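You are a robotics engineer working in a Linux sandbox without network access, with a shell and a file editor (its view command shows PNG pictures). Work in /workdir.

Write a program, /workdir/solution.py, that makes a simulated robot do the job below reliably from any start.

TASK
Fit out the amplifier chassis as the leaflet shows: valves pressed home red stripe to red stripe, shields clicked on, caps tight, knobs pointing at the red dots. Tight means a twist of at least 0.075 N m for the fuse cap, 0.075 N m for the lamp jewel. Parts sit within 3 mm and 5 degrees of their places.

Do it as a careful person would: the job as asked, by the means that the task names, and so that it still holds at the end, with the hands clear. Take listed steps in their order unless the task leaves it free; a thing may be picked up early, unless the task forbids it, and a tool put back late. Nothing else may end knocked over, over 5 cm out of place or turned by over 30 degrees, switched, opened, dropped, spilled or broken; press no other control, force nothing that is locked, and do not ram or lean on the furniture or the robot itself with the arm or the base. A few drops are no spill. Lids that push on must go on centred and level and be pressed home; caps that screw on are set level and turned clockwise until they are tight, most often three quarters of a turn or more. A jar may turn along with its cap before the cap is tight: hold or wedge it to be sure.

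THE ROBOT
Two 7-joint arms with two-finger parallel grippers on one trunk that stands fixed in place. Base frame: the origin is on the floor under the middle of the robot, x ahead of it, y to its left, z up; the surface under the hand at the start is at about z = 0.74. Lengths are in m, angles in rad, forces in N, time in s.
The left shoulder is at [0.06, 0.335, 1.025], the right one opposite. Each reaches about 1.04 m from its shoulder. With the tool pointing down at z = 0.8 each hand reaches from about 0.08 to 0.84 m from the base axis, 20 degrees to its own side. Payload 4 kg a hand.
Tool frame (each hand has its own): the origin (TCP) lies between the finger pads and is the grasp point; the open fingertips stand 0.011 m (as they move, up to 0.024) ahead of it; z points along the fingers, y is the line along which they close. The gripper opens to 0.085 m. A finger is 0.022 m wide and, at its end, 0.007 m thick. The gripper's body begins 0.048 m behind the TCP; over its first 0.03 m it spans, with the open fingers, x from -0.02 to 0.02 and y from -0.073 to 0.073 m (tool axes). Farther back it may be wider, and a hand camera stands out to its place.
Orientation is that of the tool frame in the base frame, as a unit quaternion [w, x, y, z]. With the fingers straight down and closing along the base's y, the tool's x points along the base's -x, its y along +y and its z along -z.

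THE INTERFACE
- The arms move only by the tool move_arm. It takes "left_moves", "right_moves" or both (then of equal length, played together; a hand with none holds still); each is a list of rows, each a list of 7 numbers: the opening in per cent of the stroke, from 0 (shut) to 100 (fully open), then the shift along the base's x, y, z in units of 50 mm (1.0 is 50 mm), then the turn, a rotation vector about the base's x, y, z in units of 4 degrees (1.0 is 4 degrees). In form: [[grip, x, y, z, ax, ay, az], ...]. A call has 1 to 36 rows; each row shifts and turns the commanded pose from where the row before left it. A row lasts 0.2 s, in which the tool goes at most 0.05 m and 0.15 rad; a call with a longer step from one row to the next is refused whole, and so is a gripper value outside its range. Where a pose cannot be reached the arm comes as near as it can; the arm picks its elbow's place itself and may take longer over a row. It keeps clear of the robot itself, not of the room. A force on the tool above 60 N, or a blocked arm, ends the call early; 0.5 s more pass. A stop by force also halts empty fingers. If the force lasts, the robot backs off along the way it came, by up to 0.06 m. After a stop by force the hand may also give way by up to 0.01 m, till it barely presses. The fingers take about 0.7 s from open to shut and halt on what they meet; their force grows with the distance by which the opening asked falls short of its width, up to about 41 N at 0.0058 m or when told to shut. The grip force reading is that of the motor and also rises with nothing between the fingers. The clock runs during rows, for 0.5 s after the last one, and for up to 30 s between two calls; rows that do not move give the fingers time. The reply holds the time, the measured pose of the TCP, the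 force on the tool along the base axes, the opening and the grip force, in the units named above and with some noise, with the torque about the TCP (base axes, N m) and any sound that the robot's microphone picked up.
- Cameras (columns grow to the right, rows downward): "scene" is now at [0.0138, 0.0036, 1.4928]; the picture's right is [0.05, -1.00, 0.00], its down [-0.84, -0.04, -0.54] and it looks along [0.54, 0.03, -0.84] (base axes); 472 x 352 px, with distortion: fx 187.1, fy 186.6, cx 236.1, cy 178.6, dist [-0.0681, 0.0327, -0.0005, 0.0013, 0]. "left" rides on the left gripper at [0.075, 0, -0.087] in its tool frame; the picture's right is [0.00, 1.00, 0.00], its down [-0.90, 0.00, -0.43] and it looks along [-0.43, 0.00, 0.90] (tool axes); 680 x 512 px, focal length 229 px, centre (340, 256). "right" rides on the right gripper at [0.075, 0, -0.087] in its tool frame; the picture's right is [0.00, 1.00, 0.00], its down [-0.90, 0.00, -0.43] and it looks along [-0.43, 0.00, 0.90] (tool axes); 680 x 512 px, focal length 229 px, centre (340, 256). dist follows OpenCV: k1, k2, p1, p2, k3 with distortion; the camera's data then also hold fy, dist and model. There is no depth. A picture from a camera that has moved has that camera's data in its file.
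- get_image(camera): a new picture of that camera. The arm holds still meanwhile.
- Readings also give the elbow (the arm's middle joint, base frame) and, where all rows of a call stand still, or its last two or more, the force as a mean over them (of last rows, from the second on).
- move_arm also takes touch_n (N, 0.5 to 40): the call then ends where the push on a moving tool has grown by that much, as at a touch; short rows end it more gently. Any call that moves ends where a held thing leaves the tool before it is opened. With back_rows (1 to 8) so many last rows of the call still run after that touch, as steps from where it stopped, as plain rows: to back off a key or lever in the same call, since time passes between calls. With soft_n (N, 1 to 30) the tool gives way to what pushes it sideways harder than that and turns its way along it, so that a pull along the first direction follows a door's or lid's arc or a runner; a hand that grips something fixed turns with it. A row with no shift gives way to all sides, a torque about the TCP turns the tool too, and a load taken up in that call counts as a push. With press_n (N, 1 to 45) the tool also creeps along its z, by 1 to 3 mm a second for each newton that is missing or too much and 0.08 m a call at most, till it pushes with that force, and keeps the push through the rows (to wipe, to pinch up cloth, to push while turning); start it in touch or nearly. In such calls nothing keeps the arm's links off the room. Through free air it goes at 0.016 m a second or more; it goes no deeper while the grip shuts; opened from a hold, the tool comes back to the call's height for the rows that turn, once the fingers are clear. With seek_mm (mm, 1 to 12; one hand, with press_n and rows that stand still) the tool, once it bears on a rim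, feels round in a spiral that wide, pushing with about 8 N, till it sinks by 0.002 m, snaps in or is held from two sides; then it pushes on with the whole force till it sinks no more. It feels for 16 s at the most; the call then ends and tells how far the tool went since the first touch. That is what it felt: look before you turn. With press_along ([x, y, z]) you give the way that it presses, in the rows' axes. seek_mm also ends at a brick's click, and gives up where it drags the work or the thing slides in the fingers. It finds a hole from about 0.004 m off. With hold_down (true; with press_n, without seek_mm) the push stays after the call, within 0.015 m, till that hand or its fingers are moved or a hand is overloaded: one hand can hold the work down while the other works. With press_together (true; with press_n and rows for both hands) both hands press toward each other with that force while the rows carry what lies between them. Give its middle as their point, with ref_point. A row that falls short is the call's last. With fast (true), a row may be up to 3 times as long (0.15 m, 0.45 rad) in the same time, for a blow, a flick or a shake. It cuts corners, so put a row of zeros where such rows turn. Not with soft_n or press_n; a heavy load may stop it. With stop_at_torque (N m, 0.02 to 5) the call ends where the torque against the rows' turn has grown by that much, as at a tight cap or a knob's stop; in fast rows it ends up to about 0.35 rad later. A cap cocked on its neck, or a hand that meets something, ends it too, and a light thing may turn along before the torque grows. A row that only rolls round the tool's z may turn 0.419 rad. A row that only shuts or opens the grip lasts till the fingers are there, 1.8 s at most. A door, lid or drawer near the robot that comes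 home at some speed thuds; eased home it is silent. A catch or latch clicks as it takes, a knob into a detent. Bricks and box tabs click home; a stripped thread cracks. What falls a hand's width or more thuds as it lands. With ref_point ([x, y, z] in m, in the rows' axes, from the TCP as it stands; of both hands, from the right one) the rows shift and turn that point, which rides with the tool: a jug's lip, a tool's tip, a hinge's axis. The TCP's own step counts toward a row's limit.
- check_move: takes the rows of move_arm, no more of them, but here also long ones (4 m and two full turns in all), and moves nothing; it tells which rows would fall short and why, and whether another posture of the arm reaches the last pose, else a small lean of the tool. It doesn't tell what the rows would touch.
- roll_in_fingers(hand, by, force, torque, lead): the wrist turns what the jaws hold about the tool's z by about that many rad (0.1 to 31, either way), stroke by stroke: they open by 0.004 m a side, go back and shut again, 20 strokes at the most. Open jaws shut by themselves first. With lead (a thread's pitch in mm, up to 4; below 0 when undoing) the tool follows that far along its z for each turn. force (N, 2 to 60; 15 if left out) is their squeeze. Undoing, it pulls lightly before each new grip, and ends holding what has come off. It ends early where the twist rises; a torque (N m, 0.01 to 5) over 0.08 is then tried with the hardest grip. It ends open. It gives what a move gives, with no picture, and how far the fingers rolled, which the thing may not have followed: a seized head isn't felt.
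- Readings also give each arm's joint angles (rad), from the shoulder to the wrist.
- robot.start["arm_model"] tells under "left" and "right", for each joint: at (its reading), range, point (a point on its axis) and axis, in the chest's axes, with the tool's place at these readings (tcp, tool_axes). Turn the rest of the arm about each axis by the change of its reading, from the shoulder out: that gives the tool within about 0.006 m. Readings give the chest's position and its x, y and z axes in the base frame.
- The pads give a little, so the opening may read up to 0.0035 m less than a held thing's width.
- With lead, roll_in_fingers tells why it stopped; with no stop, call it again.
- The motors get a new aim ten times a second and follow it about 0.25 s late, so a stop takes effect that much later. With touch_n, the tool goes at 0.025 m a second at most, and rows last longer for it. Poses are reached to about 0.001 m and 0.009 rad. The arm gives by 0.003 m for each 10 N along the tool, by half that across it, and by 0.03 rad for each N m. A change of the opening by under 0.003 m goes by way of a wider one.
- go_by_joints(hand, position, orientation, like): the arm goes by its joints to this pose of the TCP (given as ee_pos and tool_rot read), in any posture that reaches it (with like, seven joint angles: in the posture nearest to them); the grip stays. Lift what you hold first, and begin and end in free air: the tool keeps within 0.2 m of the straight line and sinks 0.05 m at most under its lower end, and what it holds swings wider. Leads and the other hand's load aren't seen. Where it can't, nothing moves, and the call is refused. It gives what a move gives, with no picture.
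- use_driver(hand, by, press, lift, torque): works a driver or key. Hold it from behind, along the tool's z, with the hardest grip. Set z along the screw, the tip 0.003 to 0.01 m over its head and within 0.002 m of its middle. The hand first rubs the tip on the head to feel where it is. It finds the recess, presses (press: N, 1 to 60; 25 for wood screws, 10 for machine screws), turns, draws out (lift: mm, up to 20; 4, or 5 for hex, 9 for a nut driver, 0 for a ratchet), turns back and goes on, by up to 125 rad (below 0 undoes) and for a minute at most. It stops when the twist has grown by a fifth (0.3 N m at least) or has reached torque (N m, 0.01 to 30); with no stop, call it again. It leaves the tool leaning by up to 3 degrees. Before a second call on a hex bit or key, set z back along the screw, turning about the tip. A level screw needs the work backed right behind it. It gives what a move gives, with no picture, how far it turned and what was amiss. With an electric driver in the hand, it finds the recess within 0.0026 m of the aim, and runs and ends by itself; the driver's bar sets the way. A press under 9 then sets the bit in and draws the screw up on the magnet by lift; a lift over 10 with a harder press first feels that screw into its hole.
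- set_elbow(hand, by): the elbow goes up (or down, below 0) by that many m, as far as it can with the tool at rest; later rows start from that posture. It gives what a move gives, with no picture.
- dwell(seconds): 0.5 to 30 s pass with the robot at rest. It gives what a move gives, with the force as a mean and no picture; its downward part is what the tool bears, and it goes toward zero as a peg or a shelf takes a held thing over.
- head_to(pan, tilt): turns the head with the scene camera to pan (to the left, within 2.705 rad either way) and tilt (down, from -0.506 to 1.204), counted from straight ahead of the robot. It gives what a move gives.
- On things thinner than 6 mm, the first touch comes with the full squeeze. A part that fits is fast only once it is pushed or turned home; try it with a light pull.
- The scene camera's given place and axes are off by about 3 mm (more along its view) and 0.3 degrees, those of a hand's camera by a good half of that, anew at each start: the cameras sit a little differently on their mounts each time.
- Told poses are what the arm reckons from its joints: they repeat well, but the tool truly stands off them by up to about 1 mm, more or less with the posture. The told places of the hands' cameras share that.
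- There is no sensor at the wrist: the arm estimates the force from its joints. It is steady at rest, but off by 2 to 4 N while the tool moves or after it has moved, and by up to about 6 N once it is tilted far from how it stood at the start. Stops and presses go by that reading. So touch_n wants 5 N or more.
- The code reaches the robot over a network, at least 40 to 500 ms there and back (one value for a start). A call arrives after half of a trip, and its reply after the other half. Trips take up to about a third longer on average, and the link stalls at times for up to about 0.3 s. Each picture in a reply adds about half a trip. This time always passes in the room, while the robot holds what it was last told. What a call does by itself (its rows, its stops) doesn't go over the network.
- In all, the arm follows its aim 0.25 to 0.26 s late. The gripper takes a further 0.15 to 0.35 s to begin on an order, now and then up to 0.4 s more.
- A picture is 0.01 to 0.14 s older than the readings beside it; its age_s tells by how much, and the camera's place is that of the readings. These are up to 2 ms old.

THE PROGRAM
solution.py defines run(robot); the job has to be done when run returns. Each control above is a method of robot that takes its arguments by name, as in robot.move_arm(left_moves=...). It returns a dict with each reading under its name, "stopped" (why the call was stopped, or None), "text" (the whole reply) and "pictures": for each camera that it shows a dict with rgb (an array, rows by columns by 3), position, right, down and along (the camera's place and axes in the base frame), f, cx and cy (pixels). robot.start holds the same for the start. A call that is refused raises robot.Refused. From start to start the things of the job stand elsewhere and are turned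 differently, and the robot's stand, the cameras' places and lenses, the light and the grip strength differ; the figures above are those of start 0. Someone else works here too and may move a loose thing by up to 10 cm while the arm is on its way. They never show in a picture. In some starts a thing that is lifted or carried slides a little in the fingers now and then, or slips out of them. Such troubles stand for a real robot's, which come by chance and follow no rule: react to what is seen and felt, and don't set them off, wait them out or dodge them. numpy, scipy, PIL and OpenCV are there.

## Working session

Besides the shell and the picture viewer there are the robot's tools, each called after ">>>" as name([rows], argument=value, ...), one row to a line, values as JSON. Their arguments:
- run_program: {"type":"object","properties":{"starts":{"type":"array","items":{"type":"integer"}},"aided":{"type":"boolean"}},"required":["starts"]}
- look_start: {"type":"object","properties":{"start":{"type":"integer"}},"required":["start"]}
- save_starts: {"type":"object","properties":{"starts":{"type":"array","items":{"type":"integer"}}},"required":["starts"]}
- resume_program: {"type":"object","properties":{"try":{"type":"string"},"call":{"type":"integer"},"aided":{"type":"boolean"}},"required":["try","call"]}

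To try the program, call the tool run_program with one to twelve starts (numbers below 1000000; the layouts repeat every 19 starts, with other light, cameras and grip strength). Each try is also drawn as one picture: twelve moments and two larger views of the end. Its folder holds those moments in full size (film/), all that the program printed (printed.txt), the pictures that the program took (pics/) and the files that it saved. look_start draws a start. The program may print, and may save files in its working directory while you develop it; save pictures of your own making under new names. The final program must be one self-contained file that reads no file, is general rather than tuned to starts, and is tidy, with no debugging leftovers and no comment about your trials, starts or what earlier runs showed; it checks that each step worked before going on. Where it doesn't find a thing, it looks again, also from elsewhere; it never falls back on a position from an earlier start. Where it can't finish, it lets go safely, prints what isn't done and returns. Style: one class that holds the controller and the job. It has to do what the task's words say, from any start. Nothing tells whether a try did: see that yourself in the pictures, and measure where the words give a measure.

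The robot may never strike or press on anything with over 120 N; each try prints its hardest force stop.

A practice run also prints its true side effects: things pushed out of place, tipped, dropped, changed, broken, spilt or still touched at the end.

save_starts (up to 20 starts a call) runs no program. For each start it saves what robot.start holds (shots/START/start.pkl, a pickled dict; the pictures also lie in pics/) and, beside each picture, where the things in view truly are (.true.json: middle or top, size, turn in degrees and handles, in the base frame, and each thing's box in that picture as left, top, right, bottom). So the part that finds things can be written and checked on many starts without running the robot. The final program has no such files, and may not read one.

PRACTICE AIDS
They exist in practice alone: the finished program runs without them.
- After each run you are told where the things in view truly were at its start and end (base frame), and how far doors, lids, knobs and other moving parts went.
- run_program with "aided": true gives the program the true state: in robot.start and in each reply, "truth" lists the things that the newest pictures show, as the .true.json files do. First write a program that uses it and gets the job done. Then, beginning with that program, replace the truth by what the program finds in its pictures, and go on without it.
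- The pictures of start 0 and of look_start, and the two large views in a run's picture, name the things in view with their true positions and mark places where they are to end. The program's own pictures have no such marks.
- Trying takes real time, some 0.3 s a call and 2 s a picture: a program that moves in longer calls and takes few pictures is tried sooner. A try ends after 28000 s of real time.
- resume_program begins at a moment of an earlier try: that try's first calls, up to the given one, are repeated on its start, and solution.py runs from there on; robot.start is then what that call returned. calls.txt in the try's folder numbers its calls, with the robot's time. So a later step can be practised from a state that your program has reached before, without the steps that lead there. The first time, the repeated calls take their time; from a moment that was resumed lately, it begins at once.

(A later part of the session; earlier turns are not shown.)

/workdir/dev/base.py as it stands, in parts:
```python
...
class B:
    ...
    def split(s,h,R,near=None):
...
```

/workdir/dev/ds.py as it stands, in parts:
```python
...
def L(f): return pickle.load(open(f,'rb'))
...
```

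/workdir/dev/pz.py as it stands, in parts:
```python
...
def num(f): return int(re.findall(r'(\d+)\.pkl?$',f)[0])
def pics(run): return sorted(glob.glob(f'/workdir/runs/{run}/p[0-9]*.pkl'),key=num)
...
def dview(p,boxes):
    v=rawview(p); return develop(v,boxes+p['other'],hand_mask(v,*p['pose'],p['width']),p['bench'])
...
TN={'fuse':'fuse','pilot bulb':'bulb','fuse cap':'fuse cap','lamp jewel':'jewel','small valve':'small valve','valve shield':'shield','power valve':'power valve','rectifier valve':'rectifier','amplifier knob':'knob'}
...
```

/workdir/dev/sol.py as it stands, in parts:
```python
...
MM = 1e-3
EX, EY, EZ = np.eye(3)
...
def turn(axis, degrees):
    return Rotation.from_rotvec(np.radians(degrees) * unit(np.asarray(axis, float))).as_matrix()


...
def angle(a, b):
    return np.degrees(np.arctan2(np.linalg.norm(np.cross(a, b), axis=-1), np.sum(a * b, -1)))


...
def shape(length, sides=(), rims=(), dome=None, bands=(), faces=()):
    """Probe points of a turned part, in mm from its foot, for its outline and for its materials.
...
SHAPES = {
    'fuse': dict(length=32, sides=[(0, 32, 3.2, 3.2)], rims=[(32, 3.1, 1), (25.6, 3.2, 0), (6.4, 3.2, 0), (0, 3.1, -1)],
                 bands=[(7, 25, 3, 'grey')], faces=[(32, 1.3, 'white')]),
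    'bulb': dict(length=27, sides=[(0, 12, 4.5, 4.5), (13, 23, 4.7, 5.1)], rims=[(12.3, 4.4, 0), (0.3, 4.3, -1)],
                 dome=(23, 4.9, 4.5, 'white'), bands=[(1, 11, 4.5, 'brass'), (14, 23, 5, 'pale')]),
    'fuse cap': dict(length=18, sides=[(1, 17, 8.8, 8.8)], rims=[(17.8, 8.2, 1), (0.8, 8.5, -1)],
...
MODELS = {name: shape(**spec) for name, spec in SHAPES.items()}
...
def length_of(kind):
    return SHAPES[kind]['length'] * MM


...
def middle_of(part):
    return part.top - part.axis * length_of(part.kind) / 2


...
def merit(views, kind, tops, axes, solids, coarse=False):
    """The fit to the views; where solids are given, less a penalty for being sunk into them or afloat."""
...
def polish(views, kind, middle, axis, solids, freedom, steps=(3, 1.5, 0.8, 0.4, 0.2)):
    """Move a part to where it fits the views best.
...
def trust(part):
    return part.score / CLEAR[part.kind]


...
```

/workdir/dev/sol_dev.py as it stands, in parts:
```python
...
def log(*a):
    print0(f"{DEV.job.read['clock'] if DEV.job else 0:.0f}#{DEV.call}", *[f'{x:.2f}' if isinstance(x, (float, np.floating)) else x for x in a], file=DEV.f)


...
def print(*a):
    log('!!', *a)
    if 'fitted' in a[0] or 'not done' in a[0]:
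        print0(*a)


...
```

View /workdir/v/a.png

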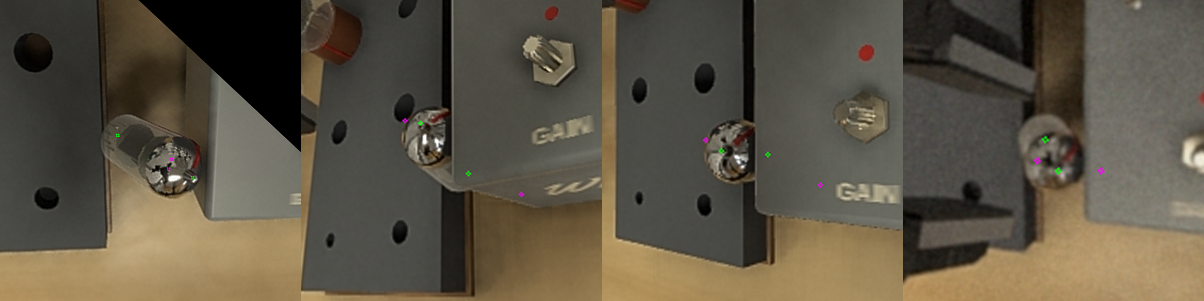

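```bash
cd /workdir/dev; export OMP_NUM_THREADS=1 OPENBLAS_NUM_THREADS=1; cat > b1.py <<'E'
"""near-view benchmark: every 'seen' line of the aided runs, per kind"""
from pz import *
np.set_printoptions(precision=1,suppress=True,linewidth=220)
def cases(kind,runs='01[6-9]*',word='seen'):
    for d in sorted(glob.glob('/workdir/runs/'+runs)):
        run=os.path.basename(d); G=sorted(glob.glob(d+'/grasp_*.pk'),key=num)
        if not G: continue
        S=L(G[0]); F=pics(run)
        for l in open(d+'/log.txt'):
            m=re.match(r'\d+#(\d+) '+word+r' (?:\w+ )?'+kind+r'@\[(.*?)\]',l)
            if m:
                P=[L(f) for f in [f for f in F if num(f)<=int(m[1])][-3:]]; c=S['origin']+np.array(m[2].split(),float)*MM
                T=[t for p in P for t in p['truth'] or [] if TN.get(t['name'])==kind and np.linalg.norm(t['centre']-c)<.02]
                if T: yield f'{run[4:]}#{m[1]}',[dview(p,S['boxes']) for p in P],S['boxes'],T[-1]
def true_axis(V,kind,t):
    if t['tilt']<3: return EZ
    A=np.array([turn(EZ,a)@turn(EY,t['tilt'])@EZ for a in range(0,360,4)])
    return A[merit(V,kind,t['centre']+A*length_of(kind)/2,A,None).argmax()]
E
cat > b2.py <<'E'
from b1 import *
C=list(cases('bulb'))+list(cases('bulb',word='check'))
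import sol
base=dict(SHAPES['bulb'])
var={'old':base,
 'flat':dict(length=27,sides=[(0,12,4.5,4.5),(13,21,4.8,5.2),(22,27,5.1,3.3)],rims=[(27,3.2,1),(12.3,4.5,0),(0.3,4.3,-1)],bands=[(1,11,4.5,'brass'),(14,25,4.8,'pale')],faces=[(27,1.5,'pale')]),
 'flat2':dict(length=27,sides=[(0,12,4.5,4.5),(13,22,4.8,5.2)],rims=[(27,3.2,1),(12.3,4.5,0),(0.3,4.3,-1)],dome=(22,5.1,5,'pale'),bands=[(1,11,4.5,'brass'),(14,23,5,'pale')]),
 'flat3':dict(length=27,sides=[(0,12,4.5,4.5),(13,21,4.8,5.2),(22,27,5.1,3.3)],rims=[(27,3.2,1),(21,5.2,1),(12.3,4.5,0),(0.3,4.3,-1)],bands=[(1,11,4.5,'brass'),(14,25,4.8,'white')],faces=[(27,1.5,'pale')])}
for n,V,B,t in C:
    a=true_axis(V,'bulb',t); s=f"{n} t{t['tilt']}"
    for k,sp in var.items():
        MODELS['bulb']=shape(**sp); q=polish(V,'bulb',np.array(t['centre']),a,None,'free')
        s+=f" |{k} {trust(q):.2f} tilt {angle(q.axis,EZ):3.0f} e{np.linalg.norm(middle_of(q)-t['centre'])*1000:.1f}"
    print(s); MODELS['bulb']=shape(**base)
E
python3 b2.py
```

```text
start1#136 t0 |old 1.03 tilt   1 e1.5 |flat 0.89 tilt   2 e1.8 |flat2 0.97 tilt   3 e1.5 |flat3 0.79 tilt   6 e2.3
start10#135 t0 |old 1.00 tilt   1 e1.8 |flat 0.86 tilt   2 e1.5 |flat2 0.93 tilt   0 e1.8 |flat3 0.75 tilt   0 e2.0
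start12#135 t0 |old 0.88 tilt   1 e1.7 |flat 0.78 tilt   1 e1.2 |flat2 0.82 tilt   1 e1.1 |flat3 0.66 tilt   0 e1.3
start13#137 t88 |old 0.86 tilt  85 e0.9 |flat 0.81 tilt  86 e0.8 |flat2 0.84 tilt  86 e0.8 |flat3 0.55 tilt  87 e1.0
start13#172 t88 |old 0.91 tilt  90 e1.2 |flat 0.87 tilt  89 e0.9 |flat2 0.92 tilt  89 e1.2 |flat3 0.73 tilt  89 e1.1
start13#207 t88 |old 1.00 tilt  90 e0.9 |flat 0.95 tilt  91 e0.9 |flat2 0.97 tilt  90 e0.8 |flat3 0.80 tilt  85 e0.9
start13#243 t88 |old 1.02 tilt  86 e0.6 |flat 1.00 tilt  86 e0.4 |flat2 1.02 tilt  86 e0.6 |flat3 0.85 tilt  86 e0.5
start13#264 t88 |old 1.03 tilt  85 e0.3 |flat 1.02 tilt  85 e0.3 |flat2 1.03 tilt  85 e0.1 |flat3 0.87 tilt  86 e0.4
start17#133 t0 |old 0.94 tilt   2 e2.1 |flat 0.80 tilt   1 e2.0 |flat2 0.89 tilt   1 e2.0 |flat3 0.71 tilt   1 e2.8
start18#132 t0 |old 0.90 tilt   4 e1.8 |flat 0.84 tilt   1 e1.3 |flat2 0.86 tilt   3 e1.8 |flat3 0.75 tilt   1 e1.3
start7#300 t88 |old 0.77 tilt  84 e1.2 |flat 0.80 tilt  88 e0.6 |flat2 0.79 tilt  86 e1.2 |flat3 0.66 tilt  87 e0.8
start7#318 t88 |old 0.77 tilt  75 e0.5 |flat 0.78 tilt  85 e1.0 |flat2 0.77 tilt  85 e1.1 |flat3 0.63 tilt  83 e1.2
start7#358 t88 |old 0.62 tilt  84 e1.5 |flat 0.65 tilt  83 e1.3 |flat2 0.63 tilt  82 e1.5 |flat3 0.52 tilt  84 e1.4
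start7#494 t88 |old 0.82 tilt  84 e1.0 |flat 0.80 tilt  84 e1.0 |flat2 0.80 tilt  85 e1.1 |flat3 0.58 tilt  84 e0.9
start7#519 t88 |old 0.89 tilt  82 e1.1 |flat 0.89 tilt  85 e1.1 |flat2 0.89 tilt  83 e1.1 |flat3 0.67 tilt  86 e1.1
start7#562 t88 |old 0.91 tilt  84 e0.7 |flat 0.88 tilt  85 e0.7 |flat2 0.91 tilt  84 e0.8 |flat3 0.77 tilt  85 e0.7
start7#600 t88 |old 0.72 tilt  63 e1.3 |flat 0.74 tilt  84 e1.5 |flat2 0.74 tilt  78 e1.8 |flat3 0.59 tilt  89 e1.6
start8#135 t0 |old 0.92 tilt   1 e1.9 |flat 0.84 tilt   1 e1.5 |flat2 0.89 tilt   1 e1.7 |flat3 0.72 tilt   2 e1.9
start1#161 t0 |old 0.71 tilt  17 e5.3 |flat 0.82 tilt   3 e1.4 |flat2 0.83 tilt   4 e1.7 |flat3 0.72 tilt   4 e1.8
start10#160 t0 |old 0.72 tilt   9 e3.3 |flat 0.58 tilt  19 e4.6 |flat2 0.81 tilt   1 e1.4 |flat3 0.65 tilt   8 e2.9
start12#159 t0 |old 0.94 tilt   6 e1.5 |flat 0.71 tilt   3 e1.4 |flat2 0.84 tilt   6 e1.3 |flat3 0.71 tilt   6 e1.9
start13#314 t0 |old 0.84 tilt   9 e2.3 |flat 0.75 tilt   6 e1.2 |flat2 0.85 tilt  11 e2.2 |flat3 0.66 tilt  16 e2.9
start17#160 t0 |old 0.90 tilt   4 e1.7 |flat 0.68 tilt   5 e1.1 |flat2 0.84 tilt   1 e1.6 |flat3 0.69 tilt   4 e1.7
start18#156 t0 |old 0.94 tilt   1 e1.0 |flat 0.67 tilt  12 e2.4 |flat2 0.84 tilt   4 e0.9 |flat3 0.65 tilt   6 e0.8
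start8#158 t0 |old 0.75 tilt  12 e2.9 |flat 0.82 tilt   4 e0.7 |flat2 0.78 tilt   5 e2.9 |flat3 0.67 tilt   4 e2.2
```

```bash
cd /workdir/dev; export OMP_NUM_THREADS=1 OPENBLAS_NUM_THREADS=1; grep -A1 'survey right' ../runs/016_start17/log.txt | grep -o 'knob[^/]*/[0-9.]*' | tr '\n' ' '; echo; grep -E 'seen.*knob' ../runs/016_start17/log.txt | cut -c1-120; grep -B1 -A2 'not plain' ../runs/016_start{12,18}/log.txt | cut -c17-160; cat > q12.py <<'E'
from pz import *
run='016_start17'
prev=None
for f in sorted(glob.glob(f'../runs/{run}/*_[0-9]*.pk'),key=num):
    S=L(f); K=[(tuple(np.round((middle_of(p)-S['origin'])*100).astype(int).tolist()[:2]),round(float(trust(p)),2)) for p in S['loose'] if p.kind=='knob' and trust(p)>.62]
    if K!=prev: print(os.path.basename(f),K)
    prev=K
E
python3 q12.py
```

```text
knob[-105 -271  -48]0/0.98 knob[ -51 -247  -48]0/0.97 knob[  -1 -271  -48]0/0.97 knob[  14 -212  -48]0/0.91 knob[-138 -391  -46]90/0.64 knob[-115 -172  -48]0/0.97 knob[-137 -393  -47]53/0.58 knob[-138 -442  -47]52/0.58 
1248#644 seen right knob@[  14 -212  -48] tilt 0 tr 0.84 mark 32.1 |err [0.1 1.6 0.5] ttilt 0 merr 0.1 sg 0.45 was 0.91
1301#677 seen right knob@[  -1 -271  -48] tilt 0 tr 0.78 mark 9.8 |err [0.1 0.9 0.5] ttilt 0 merr -0.2 sg 0.39 was 0.80
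1357#711 seen right knob@[ -51 -248  -48] tilt 0 tr 0.78 mark 94.7 |err [0.6 1.6 0.5] ttilt 0 merr -0.3 sg 0.45 was 0.83
1648#902 seen left knob@[-114 -172  -48] tilt 0 tr 0.79 mark 80.7 |err [0.4 0.9 0.5] ttilt 0 merr -0.3 sg 0.46 was 0.97
t12/log.txt-232#168 unclear right fuse@[-90 266 -36] tilt 0 tr 0.62 |err [-0.7  0.2  0. ] ttilt 0
t12/log.txt:232#168 !! fuse: the fuse is not plain to see
t12/log.txt-241#177 seen right fuse@[-90 267 -36] tilt 0 tr 0.66 |err [-0.8  0.9  0. ] ttilt 0 sg inf was 0.66
t12/log.txt-241#177 grasp right slant 0 insert 0.54 [  0.   0. 120.]

t18/log.txt-1266#745 unclear right knob@[  64 -286  -48] tilt 0 tr 0.66 mark None |err [-1.2  0.   0.5] ttilt 0
t18/log.txt:1266#745 !! knob: the knob is not plain to see
t18/log.txt-1278#754 seen right knob@[ -53 -194  -48] tilt 0 tr 0.71 mark 59.3 |err [-1.4 -0.3  0.5] ttilt 0 merr 0.3 sg 0.47 was 0.71
t18/log.txt-1278#754 grasp right slant 0 insert 1.03 [  0.   0. -90.]
survey_62.pk []
survey_124.pk [((-11, -27), 0.98), ((-5, -25), 0.97), ((0, -27), 0.97), ((1, -21), 0.91), ((-14, -39), 0.64)]
grasp_644.pk [((-11, -27), 0.98), ((-5, -25), 0.97), ((1, -21), 0.84), ((0, -27), 0.8), ((-14, -39), 0.64)]
on_653.pk [((-11, -27), 0.98), ((-5, -25), 0.97), ((0, -27), 0.8), ((-14, -39), 0.64)]
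grasp_677.pk [((-11, -27), 0.98), ((-5, -25), 0.83), ((0, -27), 0.78), ((-14, -39), 0.64)]
on_686.pk [((-11, -27), 0.98), ((-5, -25), 0.83), ((-14, -39), 0.64)]
grasp_711.pk [((-5, -25), 0.78), ((-14, -39), 0.64)]
on_720.pk [((-14, -39), 0.64)]
survey_847.pk []
survey_891.pk [((-11, -17), 0.97)]
grasp_902.pk [((-11, -17), 0.79)]
on_911.pk []
```

```bash
cd /workdir/runs; cat > ../dev/st1.py <<'E'
import re,glob,sys,collections
D=collections.defaultdict(list)
for f in glob.glob('/workdir/runs/'+sys.argv[1]+'/log.txt'):
    for l in open(f):
        m=re.match(r'\d+#\d+ +(seen|unclear|check|glimpse) (?:left |right )?([0-9.]+ )?([a-z ]+)@.*? tr ([0-9.]+)',l)
        if m: D[m[3],{'unclear':'seen'}.get(m[1],m[1]),'|err' in l or len(sys.argv)>2].append(float(m[2] or m[4]))
for k in sorted(D):
    v=sorted(D[k]); print(k,len(v),v[:3],v[len(v)//2],v[-1])
E
python3 ../dev/st1.py '016*'
```

```text
('bulb', 'check', True) 7 [0.7, 0.7, 0.71] 0.81 0.93
('bulb', 'glimpse', True) 14 [0.56, 0.61, 0.62] 0.69 1.01
('bulb', 'seen', False) 8 [0.5, 0.51, 0.51] 0.54 0.62
('bulb', 'seen', True) 18 [0.64, 0.77, 0.79] 0.91 1.09
('fuse', 'check', True) 7 [0.49, 0.67, 0.67] 0.67 0.78
('fuse', 'glimpse', True) 7 [0.48, 0.55, 0.57] 0.59 0.72
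('fuse', 'seen', True) 8 [0.62, 0.66, 0.7] 0.75 0.89
('fuse cap', 'check', True) 7 [0.82, 0.84, 0.86] 0.87 0.93
('fuse cap', 'glimpse', True) 7 [0.6, 0.67, 0.75] 0.84 0.91
('fuse cap', 'seen', True) 7 [0.94, 0.96, 0.97] 0.98 1.0
('jewel', 'check', True) 8 [0.78, 0.78, 0.79] 0.8 0.93
('jewel', 'glimpse', True) 8 [0.62, 0.67, 0.68] 0.69 0.77
('jewel', 'seen', True) 8 [0.73, 0.78, 0.79] 0.82 0.92
('knob', 'check', True) 26 [0.64, 0.64, 0.66] 0.75 0.87
('knob', 'glimpse', True) 26 [0.52, 0.55, 0.6] 0.72 0.82
('knob', 'seen', False) 6 [0.51, 0.52, 0.53] 0.55 0.58
('knob', 'seen', True) 26 [0.66, 0.71, 0.72] 0.79 0.88
('power valve', 'check', True) 17 [0.63, 0.78, 0.8] 0.83 0.98
('power valve', 'glimpse', True) 14 [0.57, 0.71, 0.76] 0.8 0.96
('power valve', 'seen', True) 12 [0.78, 0.83, 0.87] 0.95 1.01
('rectifier', 'check', True) 8 [0.75, 0.76, 0.77] 0.86 0.91
('rectifier', 'glimpse', True) 6 [0.81, 0.89, 0.93] 0.95 1.05
('rectifier', 'seen', True) 6 [0.95, 1.0, 1.01] 1.07 1.18
('shield', 'check', True) 18 [0.79, 0.8, 0.83] 0.88 0.94
('shield', 'glimpse', True) 21 [0.67, 0.68, 0.69] 0.73 0.9
('shield', 'seen', True) 21 [0.75, 0.77, 0.79] 0.87 0.96
('small valve', 'check', False) 1 [0.21] 0.21 0.21
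('small valve', 'check', True) 33 [0.37, 0.63, 0.72] 0.81 0.9
('small valve', 'glimpse', True) 32 [0.5, 0.5, 0.57] 0.78 0.96
('small valve', 'seen', True) 25 [0.8, 0.8, 0.8] 0.96 1.14
```

```bash
cd /workdir && ls && wc -l src/*.py
```

```text
dev
pics
runs
shots
solution.py
src
start0
v
   117 src/a_head.py
   522 src/b_see.py
   163 src/c_room.py
   344 src/d_plan.py
   848 src/e_job.py
  1994 total
```

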